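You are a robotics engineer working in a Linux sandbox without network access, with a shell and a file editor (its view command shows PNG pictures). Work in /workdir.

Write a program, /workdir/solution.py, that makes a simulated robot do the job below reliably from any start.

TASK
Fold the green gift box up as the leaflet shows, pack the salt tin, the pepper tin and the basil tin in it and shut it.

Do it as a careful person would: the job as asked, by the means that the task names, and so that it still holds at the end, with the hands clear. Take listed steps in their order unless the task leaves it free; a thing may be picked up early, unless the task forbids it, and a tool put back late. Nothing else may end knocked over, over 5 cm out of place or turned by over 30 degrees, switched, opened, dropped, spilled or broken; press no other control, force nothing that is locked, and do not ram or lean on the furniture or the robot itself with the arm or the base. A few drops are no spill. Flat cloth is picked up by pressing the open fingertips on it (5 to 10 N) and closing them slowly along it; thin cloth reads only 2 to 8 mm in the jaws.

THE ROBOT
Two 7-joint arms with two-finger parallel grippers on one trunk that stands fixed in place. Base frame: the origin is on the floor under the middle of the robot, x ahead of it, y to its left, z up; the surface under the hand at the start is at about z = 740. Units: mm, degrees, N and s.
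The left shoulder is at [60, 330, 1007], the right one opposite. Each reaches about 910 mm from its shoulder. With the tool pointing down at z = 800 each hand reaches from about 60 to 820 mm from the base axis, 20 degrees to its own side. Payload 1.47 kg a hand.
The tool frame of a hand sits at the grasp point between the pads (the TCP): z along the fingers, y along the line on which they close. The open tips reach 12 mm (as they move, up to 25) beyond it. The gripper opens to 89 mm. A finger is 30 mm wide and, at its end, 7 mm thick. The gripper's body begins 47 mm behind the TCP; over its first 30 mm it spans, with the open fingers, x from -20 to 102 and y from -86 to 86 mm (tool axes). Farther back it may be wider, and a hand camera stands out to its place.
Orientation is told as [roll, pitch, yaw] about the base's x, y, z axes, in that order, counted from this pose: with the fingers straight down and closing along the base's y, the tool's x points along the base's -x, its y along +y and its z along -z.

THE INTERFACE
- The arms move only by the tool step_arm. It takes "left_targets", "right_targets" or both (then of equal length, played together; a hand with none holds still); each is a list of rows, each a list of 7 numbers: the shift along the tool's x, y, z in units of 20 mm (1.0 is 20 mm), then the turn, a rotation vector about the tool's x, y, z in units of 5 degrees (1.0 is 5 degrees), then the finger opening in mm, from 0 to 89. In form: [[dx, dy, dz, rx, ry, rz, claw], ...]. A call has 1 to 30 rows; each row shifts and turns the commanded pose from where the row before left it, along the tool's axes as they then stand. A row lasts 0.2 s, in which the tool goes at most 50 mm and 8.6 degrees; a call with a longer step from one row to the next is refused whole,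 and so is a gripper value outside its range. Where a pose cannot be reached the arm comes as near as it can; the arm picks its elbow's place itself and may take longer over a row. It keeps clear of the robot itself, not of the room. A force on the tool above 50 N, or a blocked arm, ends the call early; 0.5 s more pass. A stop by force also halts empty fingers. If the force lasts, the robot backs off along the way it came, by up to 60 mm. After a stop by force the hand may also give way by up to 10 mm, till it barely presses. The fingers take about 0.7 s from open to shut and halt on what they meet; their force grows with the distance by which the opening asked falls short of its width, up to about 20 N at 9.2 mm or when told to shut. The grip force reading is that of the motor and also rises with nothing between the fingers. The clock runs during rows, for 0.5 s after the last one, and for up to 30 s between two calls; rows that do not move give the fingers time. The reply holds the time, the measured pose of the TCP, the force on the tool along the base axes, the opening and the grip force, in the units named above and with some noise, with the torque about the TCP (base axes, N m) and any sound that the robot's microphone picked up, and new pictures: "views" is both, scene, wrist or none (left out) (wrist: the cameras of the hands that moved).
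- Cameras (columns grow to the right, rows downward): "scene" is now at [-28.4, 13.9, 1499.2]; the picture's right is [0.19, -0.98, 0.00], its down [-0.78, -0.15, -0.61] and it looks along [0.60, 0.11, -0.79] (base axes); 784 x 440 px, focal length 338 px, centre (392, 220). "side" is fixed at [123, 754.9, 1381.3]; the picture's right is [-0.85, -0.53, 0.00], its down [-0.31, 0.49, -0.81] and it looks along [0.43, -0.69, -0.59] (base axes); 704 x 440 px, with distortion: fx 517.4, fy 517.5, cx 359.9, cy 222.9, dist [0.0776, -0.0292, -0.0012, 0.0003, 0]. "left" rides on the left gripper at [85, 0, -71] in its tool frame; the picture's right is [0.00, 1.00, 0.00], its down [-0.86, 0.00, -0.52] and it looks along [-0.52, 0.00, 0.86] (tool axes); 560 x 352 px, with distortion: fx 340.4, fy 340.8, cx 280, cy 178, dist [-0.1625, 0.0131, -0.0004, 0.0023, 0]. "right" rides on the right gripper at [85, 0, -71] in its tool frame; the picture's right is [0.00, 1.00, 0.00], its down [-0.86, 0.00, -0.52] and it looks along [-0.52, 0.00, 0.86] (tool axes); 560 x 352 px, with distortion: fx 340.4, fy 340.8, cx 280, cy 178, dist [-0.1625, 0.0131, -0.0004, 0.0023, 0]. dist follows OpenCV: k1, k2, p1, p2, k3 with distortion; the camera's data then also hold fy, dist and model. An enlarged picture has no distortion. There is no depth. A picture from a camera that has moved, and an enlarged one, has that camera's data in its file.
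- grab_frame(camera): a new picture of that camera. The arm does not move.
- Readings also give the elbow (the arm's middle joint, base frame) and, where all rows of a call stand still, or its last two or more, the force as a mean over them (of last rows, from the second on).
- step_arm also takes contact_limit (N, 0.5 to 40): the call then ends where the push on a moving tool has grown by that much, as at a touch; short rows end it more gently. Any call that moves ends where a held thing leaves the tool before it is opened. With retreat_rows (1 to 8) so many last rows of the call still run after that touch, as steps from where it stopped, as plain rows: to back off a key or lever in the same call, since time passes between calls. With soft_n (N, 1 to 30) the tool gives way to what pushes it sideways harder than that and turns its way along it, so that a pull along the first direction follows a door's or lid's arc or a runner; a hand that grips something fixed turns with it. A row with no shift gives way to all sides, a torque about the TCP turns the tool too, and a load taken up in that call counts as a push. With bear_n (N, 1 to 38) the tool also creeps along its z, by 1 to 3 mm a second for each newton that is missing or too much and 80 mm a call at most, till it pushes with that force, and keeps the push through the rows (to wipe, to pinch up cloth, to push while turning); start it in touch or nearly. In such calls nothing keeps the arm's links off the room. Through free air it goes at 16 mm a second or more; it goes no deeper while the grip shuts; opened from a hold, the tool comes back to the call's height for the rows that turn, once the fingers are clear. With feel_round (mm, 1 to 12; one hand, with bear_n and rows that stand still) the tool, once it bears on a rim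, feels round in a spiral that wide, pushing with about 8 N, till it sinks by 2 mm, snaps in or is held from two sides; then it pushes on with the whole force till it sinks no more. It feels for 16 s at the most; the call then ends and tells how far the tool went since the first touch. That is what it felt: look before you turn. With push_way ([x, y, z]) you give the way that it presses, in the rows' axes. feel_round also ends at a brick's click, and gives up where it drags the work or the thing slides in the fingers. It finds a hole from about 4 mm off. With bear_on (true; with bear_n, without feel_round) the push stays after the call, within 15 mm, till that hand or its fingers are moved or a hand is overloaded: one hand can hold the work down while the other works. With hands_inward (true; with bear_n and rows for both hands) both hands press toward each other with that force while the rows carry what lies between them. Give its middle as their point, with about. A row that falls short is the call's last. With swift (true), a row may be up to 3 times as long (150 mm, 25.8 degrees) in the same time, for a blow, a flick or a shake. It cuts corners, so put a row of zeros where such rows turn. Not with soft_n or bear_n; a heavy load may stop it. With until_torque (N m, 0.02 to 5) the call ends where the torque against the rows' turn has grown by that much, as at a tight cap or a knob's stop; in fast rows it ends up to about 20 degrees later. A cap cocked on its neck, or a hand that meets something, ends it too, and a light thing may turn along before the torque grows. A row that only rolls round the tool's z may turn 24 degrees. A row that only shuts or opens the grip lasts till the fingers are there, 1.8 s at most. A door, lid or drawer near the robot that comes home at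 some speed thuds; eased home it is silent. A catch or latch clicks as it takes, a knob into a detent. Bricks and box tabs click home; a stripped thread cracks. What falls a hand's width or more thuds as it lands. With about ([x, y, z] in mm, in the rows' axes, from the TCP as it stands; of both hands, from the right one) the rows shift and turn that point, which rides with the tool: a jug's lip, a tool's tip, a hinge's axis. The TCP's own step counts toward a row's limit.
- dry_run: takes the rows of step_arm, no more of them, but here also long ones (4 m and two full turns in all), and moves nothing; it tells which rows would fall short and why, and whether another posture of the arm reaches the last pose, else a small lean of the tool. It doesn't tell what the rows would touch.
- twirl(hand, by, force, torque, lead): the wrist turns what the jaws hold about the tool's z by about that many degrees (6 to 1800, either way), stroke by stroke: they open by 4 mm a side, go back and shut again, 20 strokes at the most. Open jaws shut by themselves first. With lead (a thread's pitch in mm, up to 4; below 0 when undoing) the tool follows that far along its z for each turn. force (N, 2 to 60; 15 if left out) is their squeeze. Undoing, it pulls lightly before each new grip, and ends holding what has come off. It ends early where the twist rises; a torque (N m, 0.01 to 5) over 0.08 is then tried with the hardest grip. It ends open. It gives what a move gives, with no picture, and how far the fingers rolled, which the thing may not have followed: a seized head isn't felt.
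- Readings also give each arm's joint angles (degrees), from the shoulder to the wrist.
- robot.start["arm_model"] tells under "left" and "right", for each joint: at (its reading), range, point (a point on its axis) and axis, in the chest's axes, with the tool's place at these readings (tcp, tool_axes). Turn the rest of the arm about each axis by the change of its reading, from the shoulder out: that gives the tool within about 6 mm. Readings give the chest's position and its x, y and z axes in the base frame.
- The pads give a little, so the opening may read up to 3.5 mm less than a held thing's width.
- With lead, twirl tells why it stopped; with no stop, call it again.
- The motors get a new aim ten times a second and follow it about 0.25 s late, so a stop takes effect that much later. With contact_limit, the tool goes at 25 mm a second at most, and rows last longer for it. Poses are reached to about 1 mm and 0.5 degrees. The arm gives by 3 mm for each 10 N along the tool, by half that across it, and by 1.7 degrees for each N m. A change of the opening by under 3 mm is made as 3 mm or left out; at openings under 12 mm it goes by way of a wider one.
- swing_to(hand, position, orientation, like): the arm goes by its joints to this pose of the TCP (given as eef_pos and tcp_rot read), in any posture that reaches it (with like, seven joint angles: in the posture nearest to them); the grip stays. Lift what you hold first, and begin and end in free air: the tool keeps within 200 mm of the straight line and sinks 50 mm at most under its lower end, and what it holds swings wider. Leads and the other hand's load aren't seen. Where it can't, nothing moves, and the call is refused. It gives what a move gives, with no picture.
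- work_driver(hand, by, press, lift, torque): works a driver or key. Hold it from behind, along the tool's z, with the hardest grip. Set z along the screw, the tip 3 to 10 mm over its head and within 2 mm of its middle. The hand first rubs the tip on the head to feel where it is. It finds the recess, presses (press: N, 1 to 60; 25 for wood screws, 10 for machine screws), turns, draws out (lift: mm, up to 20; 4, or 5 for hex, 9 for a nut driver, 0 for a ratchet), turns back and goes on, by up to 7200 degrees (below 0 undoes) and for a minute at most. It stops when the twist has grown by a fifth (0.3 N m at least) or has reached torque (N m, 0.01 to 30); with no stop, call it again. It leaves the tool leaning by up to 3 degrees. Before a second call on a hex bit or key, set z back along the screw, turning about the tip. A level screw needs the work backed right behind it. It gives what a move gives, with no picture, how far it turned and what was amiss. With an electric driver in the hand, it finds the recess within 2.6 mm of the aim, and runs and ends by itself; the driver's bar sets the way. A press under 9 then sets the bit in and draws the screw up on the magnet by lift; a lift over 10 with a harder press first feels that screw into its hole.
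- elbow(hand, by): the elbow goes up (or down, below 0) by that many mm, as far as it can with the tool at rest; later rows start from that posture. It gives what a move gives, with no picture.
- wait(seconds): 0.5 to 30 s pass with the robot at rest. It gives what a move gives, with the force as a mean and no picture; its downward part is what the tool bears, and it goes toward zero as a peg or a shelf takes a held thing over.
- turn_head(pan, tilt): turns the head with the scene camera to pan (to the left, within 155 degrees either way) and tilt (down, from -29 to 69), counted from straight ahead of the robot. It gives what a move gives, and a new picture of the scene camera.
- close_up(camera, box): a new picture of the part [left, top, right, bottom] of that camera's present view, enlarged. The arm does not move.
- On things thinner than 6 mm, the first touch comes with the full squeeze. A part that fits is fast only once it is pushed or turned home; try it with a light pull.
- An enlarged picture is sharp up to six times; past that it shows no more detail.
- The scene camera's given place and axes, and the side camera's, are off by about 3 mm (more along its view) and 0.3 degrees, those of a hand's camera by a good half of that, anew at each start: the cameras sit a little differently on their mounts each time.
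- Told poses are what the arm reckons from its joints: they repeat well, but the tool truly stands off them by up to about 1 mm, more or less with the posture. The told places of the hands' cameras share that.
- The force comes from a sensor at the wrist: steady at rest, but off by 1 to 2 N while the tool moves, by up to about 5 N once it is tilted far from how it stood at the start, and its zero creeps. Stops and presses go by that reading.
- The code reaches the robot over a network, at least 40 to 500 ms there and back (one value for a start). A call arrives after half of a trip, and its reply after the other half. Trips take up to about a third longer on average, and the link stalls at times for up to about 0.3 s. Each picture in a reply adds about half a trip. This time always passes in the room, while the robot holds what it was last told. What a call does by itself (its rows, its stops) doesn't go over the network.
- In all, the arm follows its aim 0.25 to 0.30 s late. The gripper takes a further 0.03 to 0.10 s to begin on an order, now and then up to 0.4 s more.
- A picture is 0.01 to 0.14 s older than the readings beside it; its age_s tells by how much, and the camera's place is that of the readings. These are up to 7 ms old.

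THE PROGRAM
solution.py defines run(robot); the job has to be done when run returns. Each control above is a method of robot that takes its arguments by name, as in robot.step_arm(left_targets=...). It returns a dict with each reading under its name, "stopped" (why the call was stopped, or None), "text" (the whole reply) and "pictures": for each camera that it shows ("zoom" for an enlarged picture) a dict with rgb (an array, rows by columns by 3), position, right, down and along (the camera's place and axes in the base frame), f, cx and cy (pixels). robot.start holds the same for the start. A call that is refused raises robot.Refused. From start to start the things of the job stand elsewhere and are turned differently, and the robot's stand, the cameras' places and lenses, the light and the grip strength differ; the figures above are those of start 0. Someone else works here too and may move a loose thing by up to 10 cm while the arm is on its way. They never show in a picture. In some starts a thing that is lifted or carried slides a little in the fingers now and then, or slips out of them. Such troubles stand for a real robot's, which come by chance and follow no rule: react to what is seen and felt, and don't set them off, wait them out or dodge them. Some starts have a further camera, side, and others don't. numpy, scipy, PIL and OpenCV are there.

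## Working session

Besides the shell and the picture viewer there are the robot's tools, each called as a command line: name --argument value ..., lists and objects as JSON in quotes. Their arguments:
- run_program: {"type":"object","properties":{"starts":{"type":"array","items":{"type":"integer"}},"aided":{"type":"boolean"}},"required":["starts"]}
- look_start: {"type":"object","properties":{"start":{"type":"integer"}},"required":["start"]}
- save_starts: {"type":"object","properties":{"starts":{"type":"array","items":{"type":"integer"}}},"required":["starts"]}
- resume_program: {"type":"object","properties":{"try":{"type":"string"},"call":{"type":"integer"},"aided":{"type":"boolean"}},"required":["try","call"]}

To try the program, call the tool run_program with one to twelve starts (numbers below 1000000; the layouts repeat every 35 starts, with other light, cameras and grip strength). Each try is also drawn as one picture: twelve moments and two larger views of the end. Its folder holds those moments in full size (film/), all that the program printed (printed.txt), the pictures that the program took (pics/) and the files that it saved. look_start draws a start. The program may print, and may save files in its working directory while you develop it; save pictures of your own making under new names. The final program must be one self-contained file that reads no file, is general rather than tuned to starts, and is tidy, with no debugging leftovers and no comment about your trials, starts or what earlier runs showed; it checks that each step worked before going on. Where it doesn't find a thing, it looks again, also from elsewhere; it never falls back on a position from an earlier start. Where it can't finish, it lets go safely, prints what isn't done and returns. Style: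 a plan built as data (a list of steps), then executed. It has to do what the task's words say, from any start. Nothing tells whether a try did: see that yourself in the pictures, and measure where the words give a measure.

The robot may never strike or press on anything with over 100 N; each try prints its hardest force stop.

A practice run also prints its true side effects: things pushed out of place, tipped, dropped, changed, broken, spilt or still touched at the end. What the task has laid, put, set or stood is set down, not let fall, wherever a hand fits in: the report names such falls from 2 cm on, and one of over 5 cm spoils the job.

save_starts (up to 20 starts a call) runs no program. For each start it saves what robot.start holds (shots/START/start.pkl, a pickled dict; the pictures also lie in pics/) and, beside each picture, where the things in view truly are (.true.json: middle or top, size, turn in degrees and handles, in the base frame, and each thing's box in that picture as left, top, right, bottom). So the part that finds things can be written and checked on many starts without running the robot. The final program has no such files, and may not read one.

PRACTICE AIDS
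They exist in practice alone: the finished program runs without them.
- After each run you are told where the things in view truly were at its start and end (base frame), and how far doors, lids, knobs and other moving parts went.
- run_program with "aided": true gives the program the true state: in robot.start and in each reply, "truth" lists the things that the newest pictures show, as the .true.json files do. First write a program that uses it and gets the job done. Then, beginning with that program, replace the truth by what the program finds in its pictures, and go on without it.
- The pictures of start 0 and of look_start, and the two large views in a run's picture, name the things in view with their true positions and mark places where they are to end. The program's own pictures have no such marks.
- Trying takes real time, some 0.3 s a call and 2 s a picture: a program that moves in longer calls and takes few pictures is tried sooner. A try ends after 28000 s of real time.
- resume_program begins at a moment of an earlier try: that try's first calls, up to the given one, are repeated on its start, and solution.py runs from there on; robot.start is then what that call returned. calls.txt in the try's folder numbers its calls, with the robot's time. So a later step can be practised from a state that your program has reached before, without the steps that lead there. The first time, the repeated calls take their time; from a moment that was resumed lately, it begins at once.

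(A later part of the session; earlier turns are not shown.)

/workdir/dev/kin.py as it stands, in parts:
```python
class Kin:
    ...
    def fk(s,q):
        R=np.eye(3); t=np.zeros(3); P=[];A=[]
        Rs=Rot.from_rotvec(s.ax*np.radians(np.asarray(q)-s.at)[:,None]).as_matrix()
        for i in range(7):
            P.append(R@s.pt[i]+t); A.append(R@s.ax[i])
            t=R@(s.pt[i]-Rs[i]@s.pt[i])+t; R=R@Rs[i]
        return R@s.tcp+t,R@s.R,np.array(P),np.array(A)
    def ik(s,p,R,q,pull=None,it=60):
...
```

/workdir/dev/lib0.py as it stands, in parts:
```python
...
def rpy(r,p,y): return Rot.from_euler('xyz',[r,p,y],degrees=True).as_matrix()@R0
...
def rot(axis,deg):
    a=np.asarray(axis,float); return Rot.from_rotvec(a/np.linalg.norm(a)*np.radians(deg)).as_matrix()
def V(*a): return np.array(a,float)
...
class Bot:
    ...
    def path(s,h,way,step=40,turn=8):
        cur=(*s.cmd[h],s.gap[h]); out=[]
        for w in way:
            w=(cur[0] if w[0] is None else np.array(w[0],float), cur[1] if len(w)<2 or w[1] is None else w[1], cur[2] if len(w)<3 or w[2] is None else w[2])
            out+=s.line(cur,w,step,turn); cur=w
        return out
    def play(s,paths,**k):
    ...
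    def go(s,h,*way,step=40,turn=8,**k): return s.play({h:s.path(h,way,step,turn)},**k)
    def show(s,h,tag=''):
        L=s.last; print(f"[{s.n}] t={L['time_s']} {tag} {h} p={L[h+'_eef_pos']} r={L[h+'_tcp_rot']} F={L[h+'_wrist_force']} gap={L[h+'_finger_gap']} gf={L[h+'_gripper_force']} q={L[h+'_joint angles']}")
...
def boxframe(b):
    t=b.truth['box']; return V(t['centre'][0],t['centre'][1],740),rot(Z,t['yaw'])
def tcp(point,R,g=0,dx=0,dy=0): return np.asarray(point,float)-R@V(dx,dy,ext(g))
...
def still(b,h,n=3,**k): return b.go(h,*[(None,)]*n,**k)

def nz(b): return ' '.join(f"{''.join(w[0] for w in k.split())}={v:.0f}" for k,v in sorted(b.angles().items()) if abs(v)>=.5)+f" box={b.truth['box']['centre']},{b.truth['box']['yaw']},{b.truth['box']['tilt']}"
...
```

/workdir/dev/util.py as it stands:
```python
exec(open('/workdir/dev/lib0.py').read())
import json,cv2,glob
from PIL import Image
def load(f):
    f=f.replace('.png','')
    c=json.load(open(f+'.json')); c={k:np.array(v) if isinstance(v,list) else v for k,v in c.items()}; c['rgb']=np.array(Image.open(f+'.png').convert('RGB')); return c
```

View /workdir/pics/leaf.png

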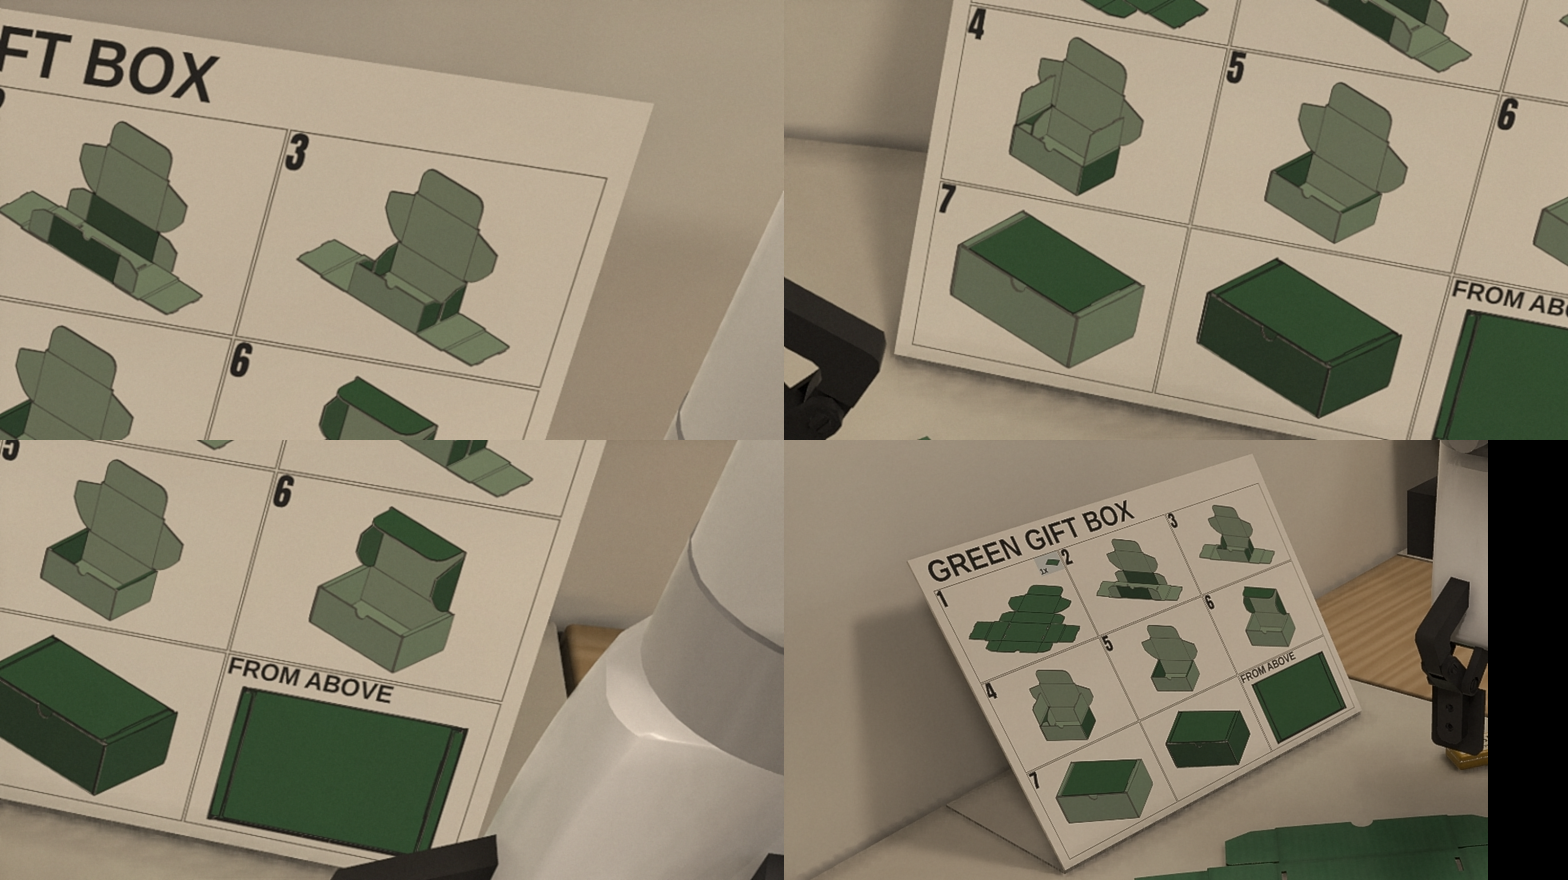

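View /workdir/pics/all.png

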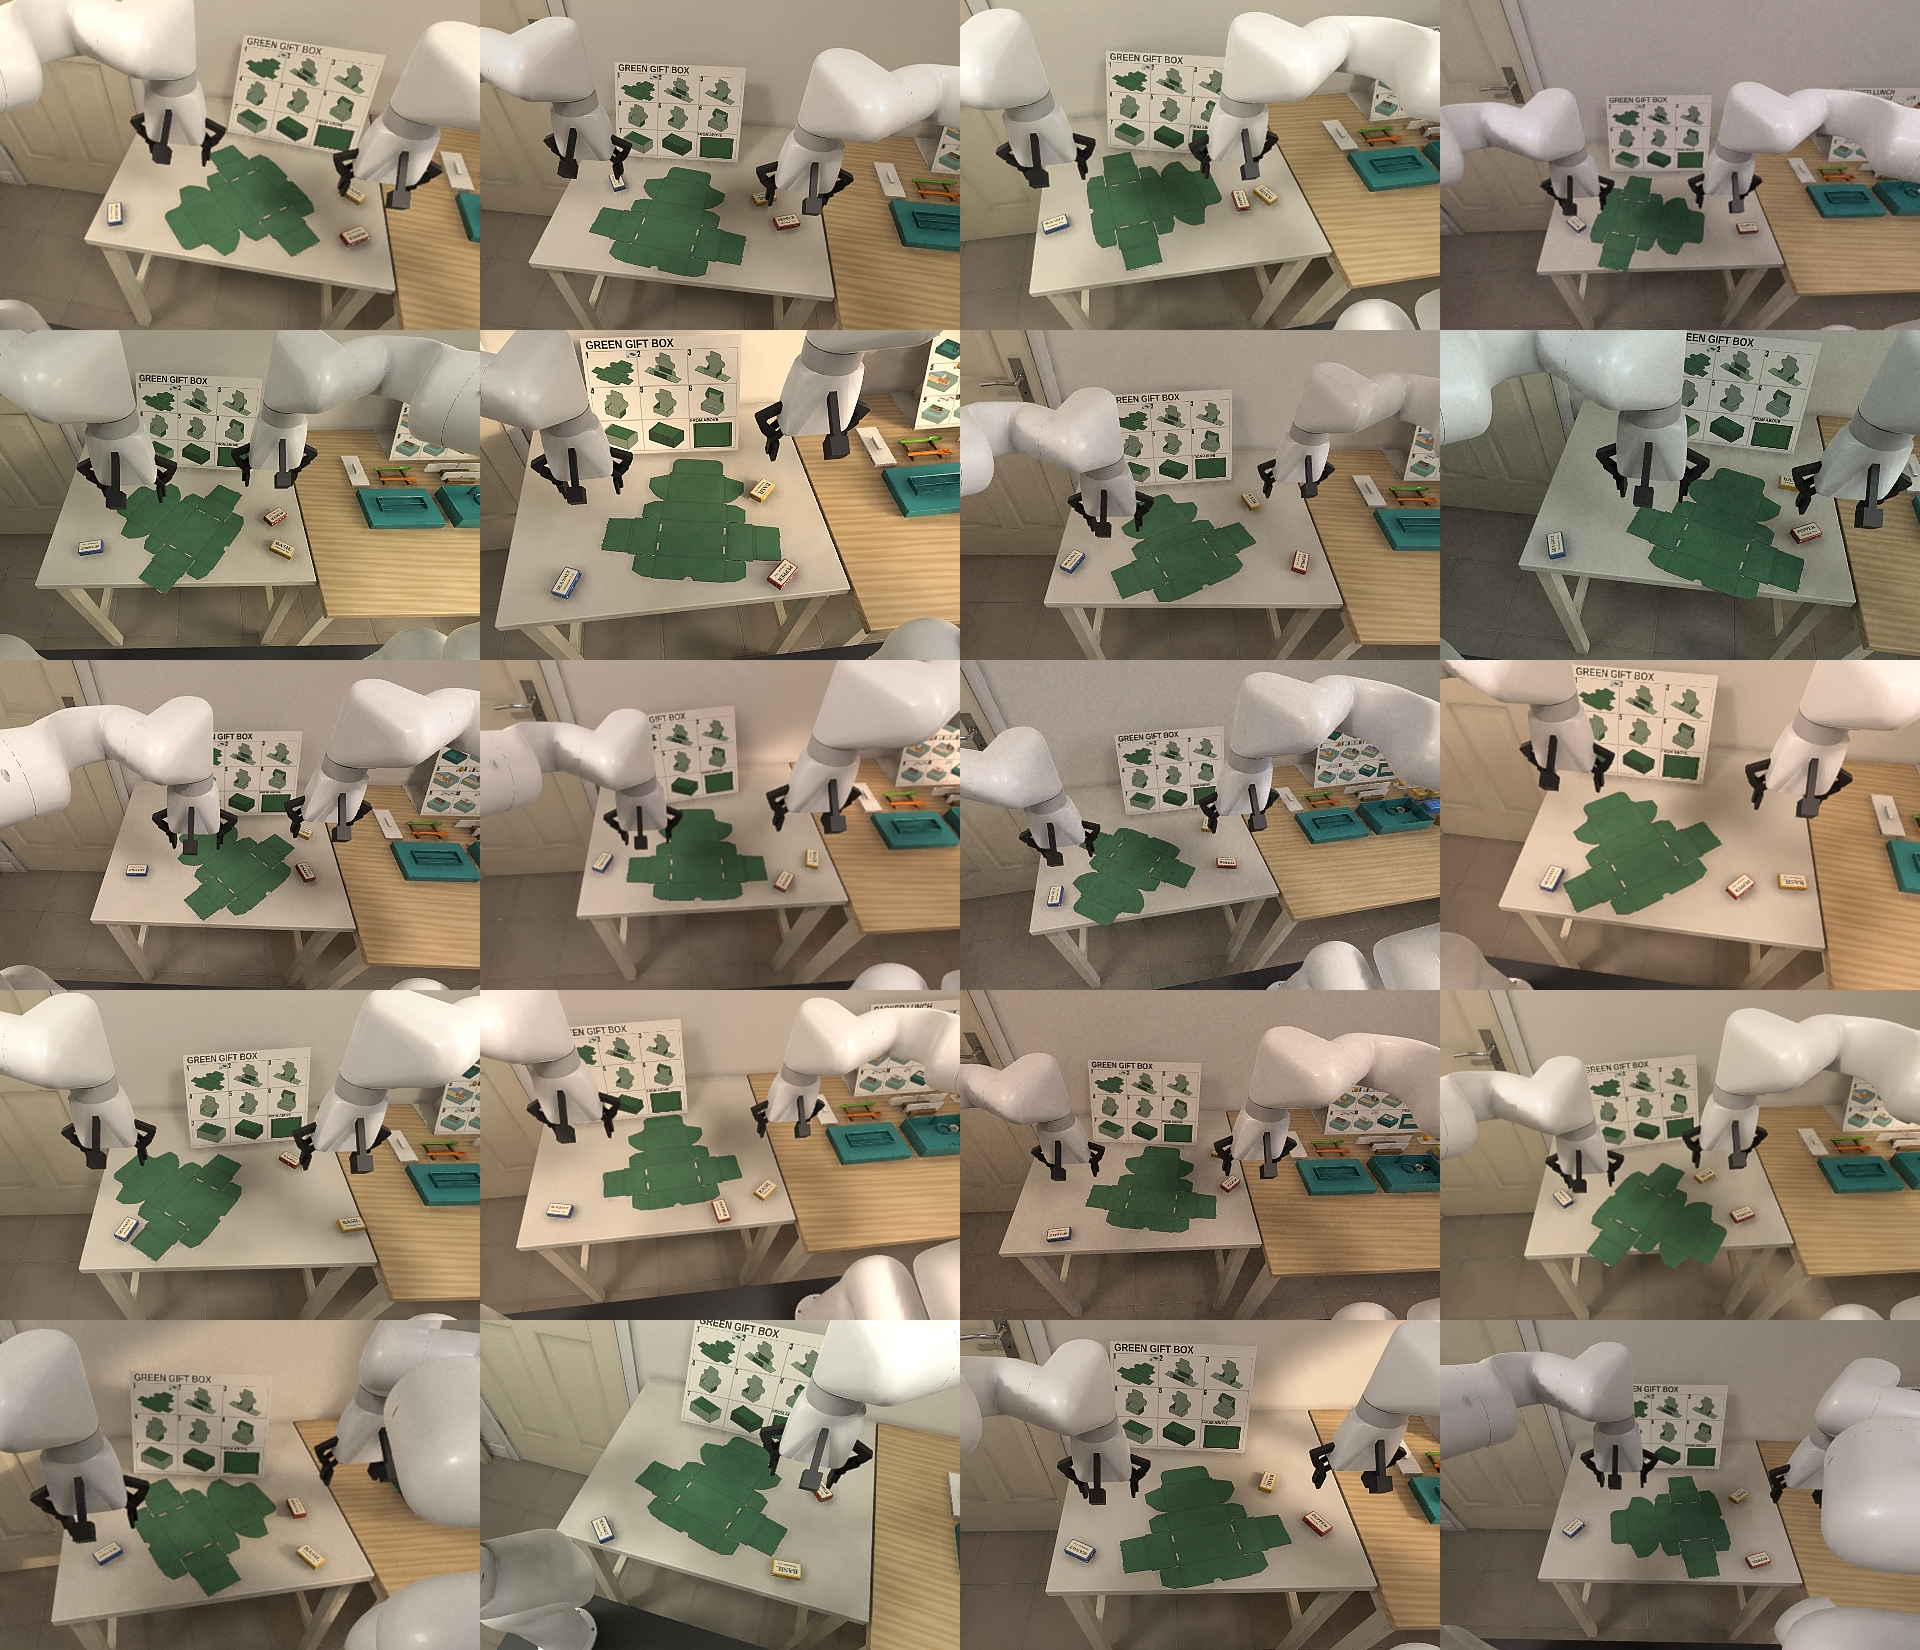

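```bash
cd /workdir; python3 - <<'E'
import pickle,numpy as np
for s in (0,2,9):
    d=pickle.load(open(f'shots/{s}/start.pkl','rb'))
    print(s,d['left_joint angles'],d['right_joint angles'])
print(d['arm_model']['left']['range'],d['arm_model']['right']['range'])
import json
for s in range(20):
    t=json.load(open(f'shots/{s}/pics/000_scene.true.json'))['things']
    print(s,[(x['name'][:5],x['centre'][:2],x['yaw']) for x in t if x['name'] in('green gift box','salt tin','pepper tin','basil tin')])
E
cat > dev/e9.py <<'E'
def run(robot):
    b=Bot(robot)
    c,B=boxframe(b)
    b.go('right',(V(400,-330,1000),None,0))
    yaw=b.truth['box']['yaw']; d=(-90-yaw+180)%360-180
    y0=10 if d>0 else 10-d
    R=rpy(0,0,y0); P=c+B@V(0,60,0)
    b.go('left',(tcp(P+V(0,0,100),R,89),R,89),(tcp(P+V(0,0,12),R,89),))
    b.go('left',(tcp(P+V(0,0,-5),R,89),),contact_limit=3); b.show('left')
    still(b,'left',2,bear_n=10); b.show('left'); print(nz(b))
    z=b.cmd['left'][0][2]
    b.go('left',(V(570,0,z),),step=10); b.show('left'); print(nz(b))
    for k in (.25,.5,1):
        b.go('left',(None,rpy(0,0,y0+d*k)),turn=4); b.show('left'); print(nz(b))
    b.go('left',(V(570,0,z+100),),views='scene'); print(nz(b))
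E
cat dev/lib0.py dev/e9.py > solution.py
```

```text
0 [39.8, -14.3, -14.0, 117.1, -3.5, 76.9, -152.8] [80.8, -30.1, -48.4, 122.7, -22.2, 79.4, -139.1]
2 [40.3, -11.6, -13.1, 116.6, -2.7, 74.7, -151.8] [80.5, -30.2, -48.8, 124.6, -22.9, 77.4, -138.8]
9 [28.5, 1.1, 5.1, 113.3, -0.1, 65.5, -146.3] [74.8, -42.8, -41.2, 122.9, -26.6, 91.6, -138.9]
[[-175.0, 175.0], [-116.0, 118.0], [-175.0, 175.0], [-3.0, 181.0], [-175.0, 175.0], [-95.0, 178.0], [-175.0, 175.0]] [[-175.0, 175.0], [-116.0, 118.0], [-175.0, 175.0], [-3.0, 181.0], [-175.0, 175.0], [-95.0, 178.0], [-175.0, 175.0]]
0 [('green', [633.0, 2.0], 40.0), ('salt ', [478.0, 387.0], -159.0), ('peppe', [525.0, -264.0], 123.0), ('basil', [675.0, -268.0], -125.0)]
1 [('green', [528.0, 142.0], -97.0), ('salt ', [709.0, 337.0], -150.0), ('peppe', [610.0, -196.0], -70.0), ('basil', [698.0, -133.0], 119.0)]
2 [('green', [588.0, 30.0], -173.0), ('salt ', [536.0, 240.0], -74.0), ('peppe', [542.0, -304.0], 0.0), ('basil', [553.0, -385.0], 28.0)]
3 [('green', [604.0, 56.0], 167.0), ('salt ', [568.0, 242.0], 45.0), ('peppe', [529.0, -367.0], -86.0), ('basil', [745.0, -308.0], 163.0)]
4 [('green', [516.0, 43.0], -33.0), ('salt ', [458.0, 357.0], 99.0), ('peppe', [570.0, -216.0], 127.0), ('basil', [444.0, -220.0], -122.0)]
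5 [('green', [469.0, -56.0], -101.0), ('salt ', [376.0, 243.0], -24.0), ('peppe', [341.0, -255.0], 132.0), ('basil', [599.0, -263.0], 136.0)]
6 [('green', [543.0, -40.0], -63.0), ('salt ', [520.0, 290.0], -26.0), ('peppe', [519.0, -369.0], 157.0), ('basil', [774.0, -264.0], -160.0)]
7 [('green', [506.0, -75.0], -106.0), ('salt ', [451.0, 314.0], 22.0), ('peppe', [569.0, -309.0], -62.0), ('basil', [741.0, -289.0], -97.0)]
8 [('green', [535.0, -75.0], -46.0), ('salt ', [524.0, 284.0], 92.0), ('peppe', [538.0, -284.0], 19.0), ('basil', [726.0, -303.0], 56.0)]
9 [('green', [534.0, -63.0], -93.0), ('salt ', [572.0, 237.0], 156.0), ('peppe', [464.0, -324.0], 143.0), ('basil', [544.0, -438.0], 162.0)]
10 [('green', [628.0, 2.0], 54.0), ('salt ', [501.0, 272.0], -4.0), ('peppe', [535.0, -314.0], 77.0), ('basil', [739.0, -298.0], 158.0)]
11 [('green', [468.0, 97.0], -53.0), ('salt ', [381.0, 329.0], -8.0), ('peppe', [424.0, -156.0], 138.0), ('basil', [457.0, -289.0], 93.0)]
12 [('green', [561.0, 48.0], -37.0), ('salt ', [457.0, 231.0], -25.0), ('peppe', [722.0, -286.0], 45.0), ('basil', [455.0, -413.0], -82.0)]
13 [('green', [541.0, -7.0], -86.0), ('salt ', [442.0, 332.0], -103.0), ('peppe', [388.0, -139.0], -172.0), ('basil', [446.0, -287.0], -50.0)]
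14 [('green', [569.0, 35.0], -99.0), ('salt ', [443.0, 321.0], 96.0), ('peppe', [631.0, -245.0], 132.0), ('basil', [789.0, -235.0], -109.0)]
15 [('green', [545.0, 0.0], 145.0), ('salt ', [592.0, 256.0], -141.0), ('peppe', [495.0, -321.0], 110.0), ('basil', [671.0, -231.0], 122.0)]
16 [('green', [617.0, -42.0], -159.0), ('salt ', [560.0, 167.0], 120.0), ('peppe', [641.0, -375.0], 2.0), ('basil', [465.0, -356.0], -151.0)]
17 [('green', [495.0, 134.0], -106.0), ('salt ', [329.0, 372.0], -136.0), ('peppe', [633.0, -155.0], -141.0), ('basil', [359.0, -103.0], 96.0)]
18 [('green', [473.0, -99.0], -79.0), ('salt ', [448.0, 224.0], 63.0), ('peppe', [523.0, -402.0], -147.0), ('basil', [676.0, -296.0], 156.0)]
19 [('green', [571.0, -133.0], 7.0), ('salt ', [523.0, 265.0], -35.0), ('peppe', [410.0, -332.0], 109.0), ('basil', [684.0, -318.0], 131.0)]
```

run_program --starts '[2]' --aided true

```text
start 2: the program ran to its end; ended at 18 s after 9 calls; force stops 0; side effects: none; picture: runs/015_start2/film.png
truly, at the start (base frame, mm): green gift box middle [588.0, 30.0, 741.0], turned -173.0 degrees; salt tin middle [536.0, 240.0, 749.0], turned -74.0 degrees; green gift box inside top [589.0, 26.0, 743.0], turned -173.0 degrees; pepper tin middle [542.0, -304.0, 749.0], turned 0.0 degrees; basil tin middle [553.0, -385.0, 749.0], turned 28.0 degrees; green gift box right lid wing middle [509.0, -151.0, 741.0], turned to 0.0 degrees (shut 90.0, open 0.0); green gift box right front ear middle [470.0, 100.0, 741.0], turned to -0.0 degrees (shut 90.0, open 0.0); green gift box right back ear middle [490.0, -67.0, 741.0], turned to 0.0 degrees (shut 90.0, open 0.0); green gift box right outer wall middle [469.0, 15.0, 741.0], turned to -0.0 degrees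 (shut 90.0, open 0.0); green gift box right wall top middle [434.0, 11.0, 741.0], turned to 0.0 degrees (shut 90.0, open 0.0); green gift box front wall middle [578.0, 114.0, 741.0], turned to 0.0 degrees (shut 90.0, open 0.0); green gift box right inner wall middle [400.0, 7.0, 741.0], turned to 0.0 degrees (shut 90.0, open 0.0); green gift box lid middle [609.0, -139.0, 741.0], turned to -0.0 degrees (shut 90.0, open 0.0); green gift box tuck flap middle [619.0, -218.0, 741.0], turned to -0.0 degrees (shut 90.0, open 0.0); green gift box back wall middle [599.0, -55.0, 741.0], turned to -0.0 degrees (shut 90.0, open 0.0); green gift box left front ear middle [686.0, 126.0, 741.0], turned to -0.0 degrees (shut 90.0, open 0.0)
truly, at the end (base frame, mm): green gift box middle [569.0, 51.0, 742.0], turned -172.0 degrees; salt tin middle [536.0, 240.0, 749.0], turned -74.0 degrees; green gift box inside top [570.0, 47.0, 743.0], turned -172.0 degrees; pepper tin middle [542.0, -304.0, 749.0], turned 0.0 degrees; basil tin middle [553.0, -385.0, 749.0], turned 28.0 degrees; green gift box back wall middle [581.0, -34.0, 742.0], turned to -0.0 degrees (shut 90.0, open 0.0); green gift box right back ear middle [473.0, -47.0, 742.0], turned to 0.0 degrees (shut 90.0, open 0.0); green gift box lid middle [593.0, -117.0, 741.0], turned to 0.0 degrees (shut 90.0, open 0.0); green gift box left back ear middle [689.0, -17.0, 742.0], turned to 0.0 degrees (shut 90.0, open 0.0); green gift box right outer wall middle [450.0, 34.0, 742.0], turned to 0.0 degrees (shut 90.0, open 0.0); green gift box front wall middle [557.0, 135.0, 742.0], turned to 0.0 degrees (shut 90.0, open 0.0); green gift box left outer wall middle [688.0, 68.0, 742.0], turned to 0.0 degrees (shut 90.0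, open 0.0); green gift box right lid wing middle [494.0, -131.0, 742.0], turned to 0.0 degrees (shut 90.0, open 0.0); green gift box right wall top middle [416.0, 29.0, 742.0], turned to 0.0 degrees (shut 90.0, open 0.0); green gift box left lid wing middle [692.0, -103.0, 742.0], turned to 0.0 degrees (shut 90.0, open 0.0); green gift box left wall top middle [723.0, 73.0, 742.0], turned to 0.0 degrees (shut 90.0, open 0.0)
truly, parts that move: green gift box right lid wing turns from 90 (shut) to 0 (open) degrees: 0 at the start, 0 to 0 on the way, 0 at the end; green gift box right front ear turns from 90 (shut) to 0 (open) degrees: -0 at the start, -0 to -0 on the way, 0 at the end; green gift box right back ear turns from 90 (shut) to 0 (open) degrees: 0 at the start, 0 to 0 on the way, 0 at the end; green gift box right outer wall turns from 90 (shut) to 0 (open) degrees: -0 at the start, -0 to -0 on the way, 0 at the end; green gift box right wall top turns from 90 (shut) to 0 (open) degrees: 0 at the start, 0 to 0 on the way, 0 at the end; green gift box front wall turns from 90 (shut) to 0 (open) degrees: 0 at the start, 0 to 0 on the way, 0 at the end; green gift box right inner wall turns from 90 (shut) to 0 (open) degrees: 0 at the start, 0 to 0 on the way, 0 at the end; green gift box lid turns from 90 (shut) to 0 (open) degrees: -0 at the start, -0 to -0 on the way, 0 at the end
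[3] t=6.7  left p=[595.7, -30.0, 755.3] r=[-0.1, -0.1, 9.9] F=[-0.4, 0.1, 0.3] gap=88.7 gf=0.0 q=[39.7, 49.2, -7.9, 80.5, 7.7, 50.7, -140.5]
[4] t=7.8  left p=[596.2, -30.5, 755.0] r=[-0.1, -0.3, 10.0] F=[-3.3, 2.4, 9.7] gap=89.1 gf=0.5 q=[39.7, 49.4, -7.9, 80.3, 7.6, 50.6, -140.3]
 box=[589.0, 29.0, 741.0],-173.0,0
[5] t=9.5  left p=[571.1, -2.1, 754.5] r=[-0.8, -0.4, 10.0] F=[1.1, -1.8, 7.3] gap=90.1 gf=1.9 q=[39.1, 42.2, -7.4, 93.5, 7.7, 44.0, -141.9]
 box=[570.0, 49.0, 741.0],-173.0,0
[6] t=11.4  left p=[570.6, -1.3, 754.1] r=[-0.4, 0.1, 30.3] F=[-0.1, -0.1, 6.5] gap=90.1 gf=2.0 q=[41.8, 42.7, -10.8, 93.0, 10.8, 45.0, -123.5]
 box=[570.0, 49.0, 741.0],-173.0,0
[7] t=13.4  left p=[570.7, -0.6, 753.5] r=[-0.3, 0.2, 51.1] F=[-0.3, -0.6, 7.0] gap=90.4 gf=3.7 q=[46.1, 43.4, -16.0, 92.9, 15.7, 45.6, -105.7]
 box=[570.0, 50.0, 741.0],-173.0,0
   STOP stopped in row 9 (left hand): the held thing left the tool; the commanded pose is now the measured one
[8] t=16.4  left p=[571.6, -1.1, 755.2] r=[-0.3, 0.2, 84.0] F=[-0.3, 0.2, 2.8] gap=89.1 gf=0.3 q=[50.3, 44.5, -21.3, 92.3, 20.5, 46.7, -75.6]
 box=[569.0, 51.0, 741.0],-172.0,0
 box=[569.0, 51.0, 742.0],-172.0,0
```

```bash
cd /workdir; cat > dev/e9.py <<'E'
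def both(b,wl,wr,step=40,turn=8,**k):
    return b.play({'left':b.path('left',wl,step,turn),'right':b.path('right',wr,step,turn)},**k)
def shift(b,goal,yaw1):
    for it in range(6):
        c,B=boxframe(b); yaw=b.truth['box']['yaw']; d=(yaw1-yaw+180)%360-180
        m=c+B@V(0,60,0); m1=goal+rot(Z,yaw1)@V(0,60,0)
        if abs(d)<2 and np.linalg.norm(m-m1)<5: break
        d/=np.ceil(abs(d)/70+1e-6)
        Rs={'left':rpy(-15,0,10),'right':rpy(15,0,0)}
        P={h:c+B@V(0,5,0)+rot(Z,-d/2)@Y*s*100 for h,s in(('left',1),('right',-1))}
        both(b,*[[(tcp(P[h]+Z*80,Rs[h]),Rs[h],0),(tcp(P[h]+Z*10,Rs[h]),)] for h in Rs])
        z={}
        for h in Rs:
            b.go(h,(tcp(P[h]-Z*5,Rs[h]),),contact_limit=2); z[h]=b.cmd[h][0][2]-2.2
        n=int(max(abs(d)/4,np.linalg.norm(m-m1)/12))+2
        paths={}
        for h in Rs:
            paths[h]=[]
            for t in np.linspace(0,1,n):
                p=tcp(m+(m1-m)*t+rot(Z,d*t)@(P[h]-m),Rs[h]); p[2]=z[h]
                paths[h].append((p,Rs[h],0))
        b.play(paths); b.show('left'); b.show('right')
        both(b,*[[(b.cmd[h][0]+Z*80,)] for h in Rs],views='scene'); print(nz(b))
def run(robot):
    b=Bot(robot)
    shift(b,V(500,0,740),-90)
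E
cat dev/lib0.py dev/e9.py > solution.py
```

```text
(no output)
```

run_program --starts '[2]' --aided true

```text
start 2: the program ran to its end; ended at 57 s after 30 calls; force stops 0; side effects: none; picture: runs/016_start2/film.png
truly, at the start (base frame, mm): green gift box middle [588.0, 30.0, 741.0], turned -173.0 degrees; salt tin middle [536.0, 240.0, 749.0], turned -74.0 degrees; green gift box inside top [589.0, 26.0, 743.0], turned -173.0 degrees; pepper tin middle [542.0, -304.0, 749.0], turned 0.0 degrees; basil tin middle [553.0, -385.0, 749.0], turned 28.0 degrees; green gift box right lid wing middle [509.0, -151.0, 741.0], turned to 0.0 degrees (shut 90.0, open 0.0); green gift box right front ear middle [470.0, 100.0, 741.0], turned to -0.0 degrees (shut 90.0, open 0.0); green gift box right back ear middle [490.0, -67.0, 741.0], turned to 0.0 degrees (shut 90.0, open 0.0); green gift box right outer wall middle [469.0, 15.0, 741.0], turned to -0.0 degrees (shut 90.0, open 0.0); green gift box right wall top middle [434.0, 11.0, 741.0], turned to 0.0 degrees (shut 90.0, open 0.0); green gift box front wall middle [578.0, 114.0, 741.0], turned to 0.0 degrees (shut 90.0, open 0.0); green gift box right inner wall middle [400.0, 7.0, 741.0], turned to 0.0 degrees (shut 90.0, open 0.0); green gift box lid middle [609.0, -139.0, 741.0], turned to -0.0 degrees (shut 90.0, open 0.0); green gift box tuck flap middle [619.0, -218.0, 741.0], turned to -0.0 degrees (shut 90.0, open 0.0); green gift box back wall middle [599.0, -55.0, 741.0], turned to -0.0 degrees (shut 90.0, open 0.0); green gift box left front ear middle [686.0, 126.0, 741.0], turned to -0.0 degrees (shut 90.0, open 0.0)
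truly, at the end (base frame, mm): green gift box middle [526.0, 4.0, 741.0], turned -106.0 degrees; salt tin middle [518.0, 248.0, 749.0], turned -94.0 degrees; green gift box inside top [530.0, 3.0, 743.0], turned -106.0 degrees; pepper tin middle [542.0, -304.0, 749.0], turned 0.0 degrees; basil tin middle [553.0, -385.0, 749.0], turned 28.0 degrees; green gift box right outer wall middle [493.0, -111.0, 742.0], turned to 0.0 degrees (shut 90.0, open 0.0); green gift box left front ear middle [476.0, 132.0, 742.0], turned to 0.0 degrees (shut 90.0, open 0.0); green gift box right wall top middle [483.0, -145.0, 742.0], turned to 0.1 degrees (shut 90.0, open 0.0); green gift box right back ear middle [577.0, -124.0, 742.0], turned to 0.0 degrees (shut 90.0, open 0.0); green gift box left outer wall middle [560.0, 119.0, 742.0], turned to 0.0 degrees (shut 90.0, open 0.0); green gift box right inner wall middle [474.0, -177.0, 742.0], turned to 0.0 degrees (shut 90.0, open 0.0); green gift box front wall middle [445.0, 28.0, 742.0], turned to 0.0 degrees (shut 90.0, open 0.0); green gift box left wall top middle [570.0, 153.0, 742.0], turned to 0.0 degrees (shut 90.0, open 0.0); green gift box right front ear middle [415.0, -77.0, 742.0], turned to 0.0 degrees (shut 90.0, open 0.0); green gift box back wall middle [609.0, -20.0, 741.0], turned to -0.0 degrees (shut 90.0, open 0.0); green gift box left inner wall middle [579.0, 186.0, 742.0], turned to -0.0 degrees (shut 90.0, open 0.0)
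truly, parts that move: green gift box right lid wing turns from 90 (shut) to 0 (open) degrees: 0 at the start, 0 to 0 on the way, 0 at the end; green gift box right front ear turns from 90 (shut) to 0 (open) degrees: -0 at the start, -0 to -0 on the way, 0 at the end; green gift box right back ear turns from 90 (shut) to 0 (open) degrees: 0 at the start, 0 to 0.1 on the way, 0 at the end; green gift box right outer wall turns from 90 (shut) to 0 (open) degrees: -0 at the start, -0 to -0 on the way, 0 at the end; green gift box right wall top turns from 90 (shut) to 0 (open) degrees: 0 at the start, 0 to 0.1 on the way, 0.1 at the end; green gift box front wall turns from 90 (shut) to 0 (open) degrees: 0 at the start, 0 to 0 on the way, 0 at the end; green gift box right inner wall turns from 90 (shut) to 0 (open) degrees: 0 at the start, 0 to 0 on the way, 0 at the end; green gift box lid turns from 90 (shut) to 0 (open) degrees: -0 at the start, -0 to -0 on the way, 0 at the end
[4] t=8.5  left p=[483.2, 137.2, 767.3] r=[-15.1, -0.1, 10.0] F=[2.4, 1.3, 4.5] gap=0.0 gf=22.9 q=[16.8, 17.1, 5.7, 135.4, 30.4, 22.2, -175.7]
[4] t=8.5  right p=[554.2, -64.4, 767.3] r=[15.1, 0.1, 0.2] F=[-1.5, -2.2, 4.3] gap=0.0 gf=18.8 q=[160.1, -43.4, -132.8, 112.0, -29.1, 34.0, -139.0]
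 box=[571.0, 44.0, 742.0],-163.0,0
[9] t=17.2  left p=[485.0, 134.9, 767.4] r=[-15.1, -0.1, 9.9] F=[2.5, 0.5, 4.4] gap=0.0 gf=22.6 q=[1.8, 18.3, 20.0, 135.7, 19.8, 20.3, -167.8]
[9] t=17.2  right p=[545.1, -67.4, 767.1] r=[15.2, 0.2, 0.4] F=[-2.7, 0.1, 5.0] gap=0.0 gf=18.3 q=[158.8, -42.4, -132.1, 114.3, -29.1, 33.1, -139.1]
 box=[562.0, 43.0, 742.0],-157.0,0
[14] t=28.9  left p=[448.6, 91.2, 767.5] r=[-15.0, -0.2, 10.0] F=[2.1, 2.5, 5.1] gap=0.0 gf=22.5 q=[3.7, 16.8, 25.2, 139.6, 16.8, 16.4, -158.4]
[14] t=28.9  right p=[559.6, -90.3, 767.3] r=[15.1, 0.3, 0.1] F=[-2.8, -0.9, 5.6] gap=0.0 gf=18.4 q=[155.8, -43.6, -131.3, 112.9, -29.8, 34.9, -141.2]
 box=[552.0, 25.0, 742.0],-134.0,0
[19] t=39.0  left p=[467.0, 99.9, 767.5] r=[-15.1, 0.0, 10.0] F=[2.3, 1.7, 4.5] gap=0.0 gf=22.2 q=[0.3, 18.8, 26.1, 136.9, 13.9, 17.9, -158.4]
[19] t=39.0  right p=[541.4, -99.6, 767.3] r=[15.2, 0.2, 0.2] F=[-2.4, -0.2, 5.4] gap=0.0 gf=19.3 q=[151.9, -41.9, -129.0, 117.7, -31.2, 33.1, -140.2]
 box=[534.0, 14.0, 742.0],-117.0,0
[24] t=47.3  left p=[480.0, 104.3, 767.7] r=[-15.1, -0.1, 10.0] F=[2.5, 0.6, 5.1] gap=0.0 gf=22.7 q=[-1.5, 20.3, 26.5, 134.9, 11.6, 18.8, -157.9]
[24] t=47.3  right p=[527.4, -102.2, 767.1] r=[15.3, 0.1, 0.4] F=[-3.9, -0.5, 6.6] gap=0.0 gf=17.9 q=[150.7, -39.9, -128.5, 121.1, -30.5, 31.3, -140.4]
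 box=[531.0, 8.0, 742.0],-109.0,0
[29] t=55.5  left p=[488.5, 105.5, 767.5] r=[-15.1, -0.1, 9.9] F=[2.3, 0.5, 3.8] gap=0.0 gf=22.2 q=[-2.7, 21.5, 27.0, 133.3, 9.7, 19.5, -157.0]
[29] t=55.5  right p=[520.8, -103.7, 767.4] r=[15.2, 0.1, 0.2] F=[-1.1, 0.3, 3.8] gap=0.0 gf=18.4 q=[149.7, -39.2, -127.9, 122.8, -30.8, 30.6, -139.9]
 box=[526.0, 4.0, 741.0],-106.0,0
```

```bash
cd /workdir; cat > dev/t2.py <<'E'
exec(open('dev/util.py').read()); exec(open('dev/kin.py').read())
np.set_printoptions(precision=0,suppress=True,linewidth=200)
d=pickle.load(open('shots/2/start.pkl','rb'))
for h in('left','right'):
    K=Kin(d['arm_model'][h],d['chest position']); q=np.array(d[h+'_joint angles'])
    t,R,P,A=K.fk(q); print(h,q,t); print(np.c_[P,A*100])
    s=1 if h=='left' else -1
    for p,y in ((V(500,s*150,800),0),(V(500,s*150,800),30),(V(400,0,800),0),(V(780,0,800),0),(V(400,s*300,800),0),(V(700,s*300,800),0)):
        q2,e=K.ik(p,rpy(0,0,y),q); print(p,y,q2,round(e,1),K.fk(q2)[2][3])
for s in range(20):
    d=pickle.load(open(f'shots/{s}/start.pkl','rb'))
    print(s,np.array(d['left_joint angles']),np.array(d['left_elbow']),np.array(d['right_joint angles']),np.array(d['right_elbow']),np.array(d['left_eef_pos']),np.array(d['right_eef_pos']))
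E
python3 dev/t2.py
```

```text
left [  40.  -12.  -13.  117.   -3.   75. -152.] [ 439.  147. 1042.]
[[  60.  330. 1007.    0.    0. -100.]
 [  60.  330. 1007.   65.   76.    0.]
 [  15.  368. 1294.   15.  -13.  -98.]
 [  61.  345. 1304.   46.   89.   -5.]
 [ 372.  183. 1289.  -85.   46.   26.]
 [ 372.  183. 1289.   47.   88.   -0.]
 [ 439.  147. 1192.   -0.    0.  100.]]
[500. 150. 800.] 0 [  38.   17.  -16.  127.    7.   37. -163.] 0.0 [ 173.  260. 1273.]
[500. 150. 800.] 30 [  37.   17.  -15.  127.    7.   37. -133.] 0.0 [ 174.  261. 1273.]
[400.   0. 800.] 0 [  48.   16.   -4.  127.    2.   37. -137.] 0.0 [ 150.  235. 1274.]
[780.   0. 800.] 0 [  25.   84.   -1.   10.    1.   82. -155.] 68.9 [330. 207. 986.]
[400. 300. 800.] 0 [  33.   -6.  -28.  155.   -6.   30. -171.] 0.0 [  87.  342. 1303.]
[700. 300. 800.] 0 [  -5.   44.   11.   81.   -9.   55. -172.] 0.2 [ 302.  343. 1180.]
right [  80.  -30.  -49.  125.  -23.   77. -139.] [ 420. -195. 1026.]
[[  60. -330. 1007.    0.    0.  100.]
 [  60. -330. 1007.  -99.   16.    0.]
 [  36. -475. 1260.   -8.  -50.   86.]
 [  80. -452. 1278.  -54.   75.   38.]
 [ 363. -245. 1273.   74.   64.  -22.]
 [ 363. -245. 1273.  -66.   75.   -0.]
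 [ 420. -195. 1176.    0.   -0. -100.]]
[ 500. -150.  800.] 0 [  60.   20.  -38.  126.   20.   39. -172.] 0.2 [ 159. -224. 1267.]
[ 500. -150.  800.] 30 [ 146.  -29. -123.  125.  -36.   44. -162.] 0.0 [ 225. -386. 1248.]
[400.   0. 800.] 0 [  93.   24.  -49.  126.   28.   41. -156.] 0.0 [  93. -177. 1260.]
[780.   0. 800.] 0 [  25.   77.   -0.   23.    0.   72. -155.] 62.1 [ 330. -206. 1020.]
[ 400. -300.  800.] 0 [  81.  -23.  -81.  153.  -39.   38. -147.] 0.0 [  94. -443. 1280.]
[ 700. -300.  800.] 0 [ 151.  -55. -133.   79.  -42.   64. -156.] 0.0 [ 306. -422. 1147.]
0 [  40.  -14.  -14.  117.   -4.   77. -153.] [  50.  355. 1303.] [  81.  -30.  -48.  123.  -22.   79. -139.] [  80. -451. 1278.] [ 433.  165. 1054.] [ 420. -195. 1037.]
1 [  72.  -26.  -52.  119.  -21.   78. -152.] [  69.  438. 1284.] [  83.  -18.  -51.  119.  -14.   73. -142.] [  94. -393. 1296.] [ 459.  264. 1038.] [ 440. -145. 1023.]
2 [  40.  -12.  -13.  117.   -3.   75. -152.] [  61.  345. 1304.] [  80.  -30.  -49.  125.  -23.   77. -139.] [  80. -453. 1278.] [ 439.  147. 1042.] [ 421. -195. 1026.]
3 [  40.  -12.  -13.  123.   -3.   68. -152.] [  61.  345. 1304.] [  81.  -29.  -50.  126.  -23.   76. -139.] [  82. -449. 1279.] [ 437.  152. 1002.] [ 422. -190. 1016.]
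4 [  61.  -26.  -23.  121.  -10.   83. -138.] [  39.  412. 1292.] [  55.  -10.  -26.  115.   -4.   74. -149.] [  75. -348. 1304.] [ 366.  140. 1077.] [ 443. -132. 1040.]
5 [  40.   -8.  -12.  123.   -2.   66. -151.] [  74.  333. 1304.] [  77.  -38.  -43.  120.  -25.   89. -139.] [  63. -482. 1263.] [443. 134. 986.] [ 401. -232. 1082.]
6 [  40.   -7.  -12.  120.   -2.   66. -151.] [  78.  329. 1304.] [ 114.  -38.  -90.  105.  -39.   79. -146.] [ 183. -473. 1238.] [446. 124. 992.] [ 561. -275.  984.]
7 [  37.  -11.    2.  115.    0.   76. -141.] [  54.  332. 1305.] [  76.  -39.  -45.  128.  -27.   83. -138.] [  59. -491. 1257.] [ 386.   64. 1053.] [ 399. -235. 1038.]
8 [  36.  -11.    3.  114.    1.   76. -141.] [  56.  329. 1305.] [  80.  -33.  -46.  120.  -23.   85. -139.] [  74. -462. 1273.] [ 387.   58. 1051.] [ 414. -207. 1066.]
9 [  28.    1.    5.  113.   -0.   66. -146.] [ 109.  298. 1299.] [  75.  -43.  -41.  123.  -27.   92. -139.] [  49. -503. 1249.] [458.  66. 981.] [ 386. -255. 1082.]
10 [  40.  -11.  -13.  122.   -3.   69. -152.] [  62.  344. 1304.] [  77.  -38.  -43.  122.  -25.   88. -139.] [  61. -486. 1261.] [ 438.  149. 1008.] [ 399. -234. 1074.]
11 [  72.  -26.  -47.  121.  -19.   78. -148.] [  67.  431. 1287.] [  85.  -26.  -50.  118.  -20.   79. -139.] [  91. -429. 1286.] [ 442.  228. 1039.] [ 430. -170. 1047.]
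12 [  39.  -16.  -14.  118.   -4.   78. -154.] [  43.  361. 1303.] [  76.  -40.  -43.  123.  -26.   88. -139.] [  57. -492. 1257.] [ 428.  176. 1059.] [ 395. -241. 1070.]
13 [  40.  -14.  -14.  116.   -4.   78. -153.] [  50.  354. 1304.] [  81.  -28.  -66.  125.  -27.   70. -152.] [  89. -453. 1277.] [ 433.  164. 1058.] [ 476. -285.  975.]
14 [  97.  -24.  -73.  120.  -24.   70. -146.] [ 122.  427. 1282.] [  81.  -32.  -48.  122.  -23.   81. -138.] [  79. -459. 1274.] [488. 216. 981.] [ 417. -200. 1046.]
15 [  32.   -6.   -3.  120.   -0.   66. -151.] [  80.  320. 1304.] [  84.  -26.  -49.  117.  -20.   81. -139.] [  89. -434. 1284.] [448. 116. 987.] [ 428. -176. 1059.]
16 [  44.  -17.   -7.  117.   -2.   80. -142.] [  38.  360. 1302.] [-63. -30.  46. 121.  21.  82. 156.] [  41. -210. 1279.] [ 378.  102. 1070.] [ 441. -358. 1054.]
17 [-34. -16. -18. 123.  -5.  72. 131.] [  25.  326. 1303.] [  36.  -10.    4.  113.    1.   77. -140.] [  61. -325. 1305.] [ 299.  652. 1024.] [ 388.  -51. 1055.]
18 [  26.   -5.    2.  121.    0.   64. -151.] [  82.  317. 1304.] [  69.  -39.  -57.  127.  -32.   78. -154.] [  44. -496. 1253.] [448. 116. 977.] [ 443. -344. 1002.]
19 [  29.   -1.    4.  107.    0.   74. -147.] [  99.  304. 1301.] [-60. -37.  46. 128.  26.  81. 155.] [  18. -183. 1262.] [ 457.   73. 1035.] [ 418. -332. 1032.]
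```

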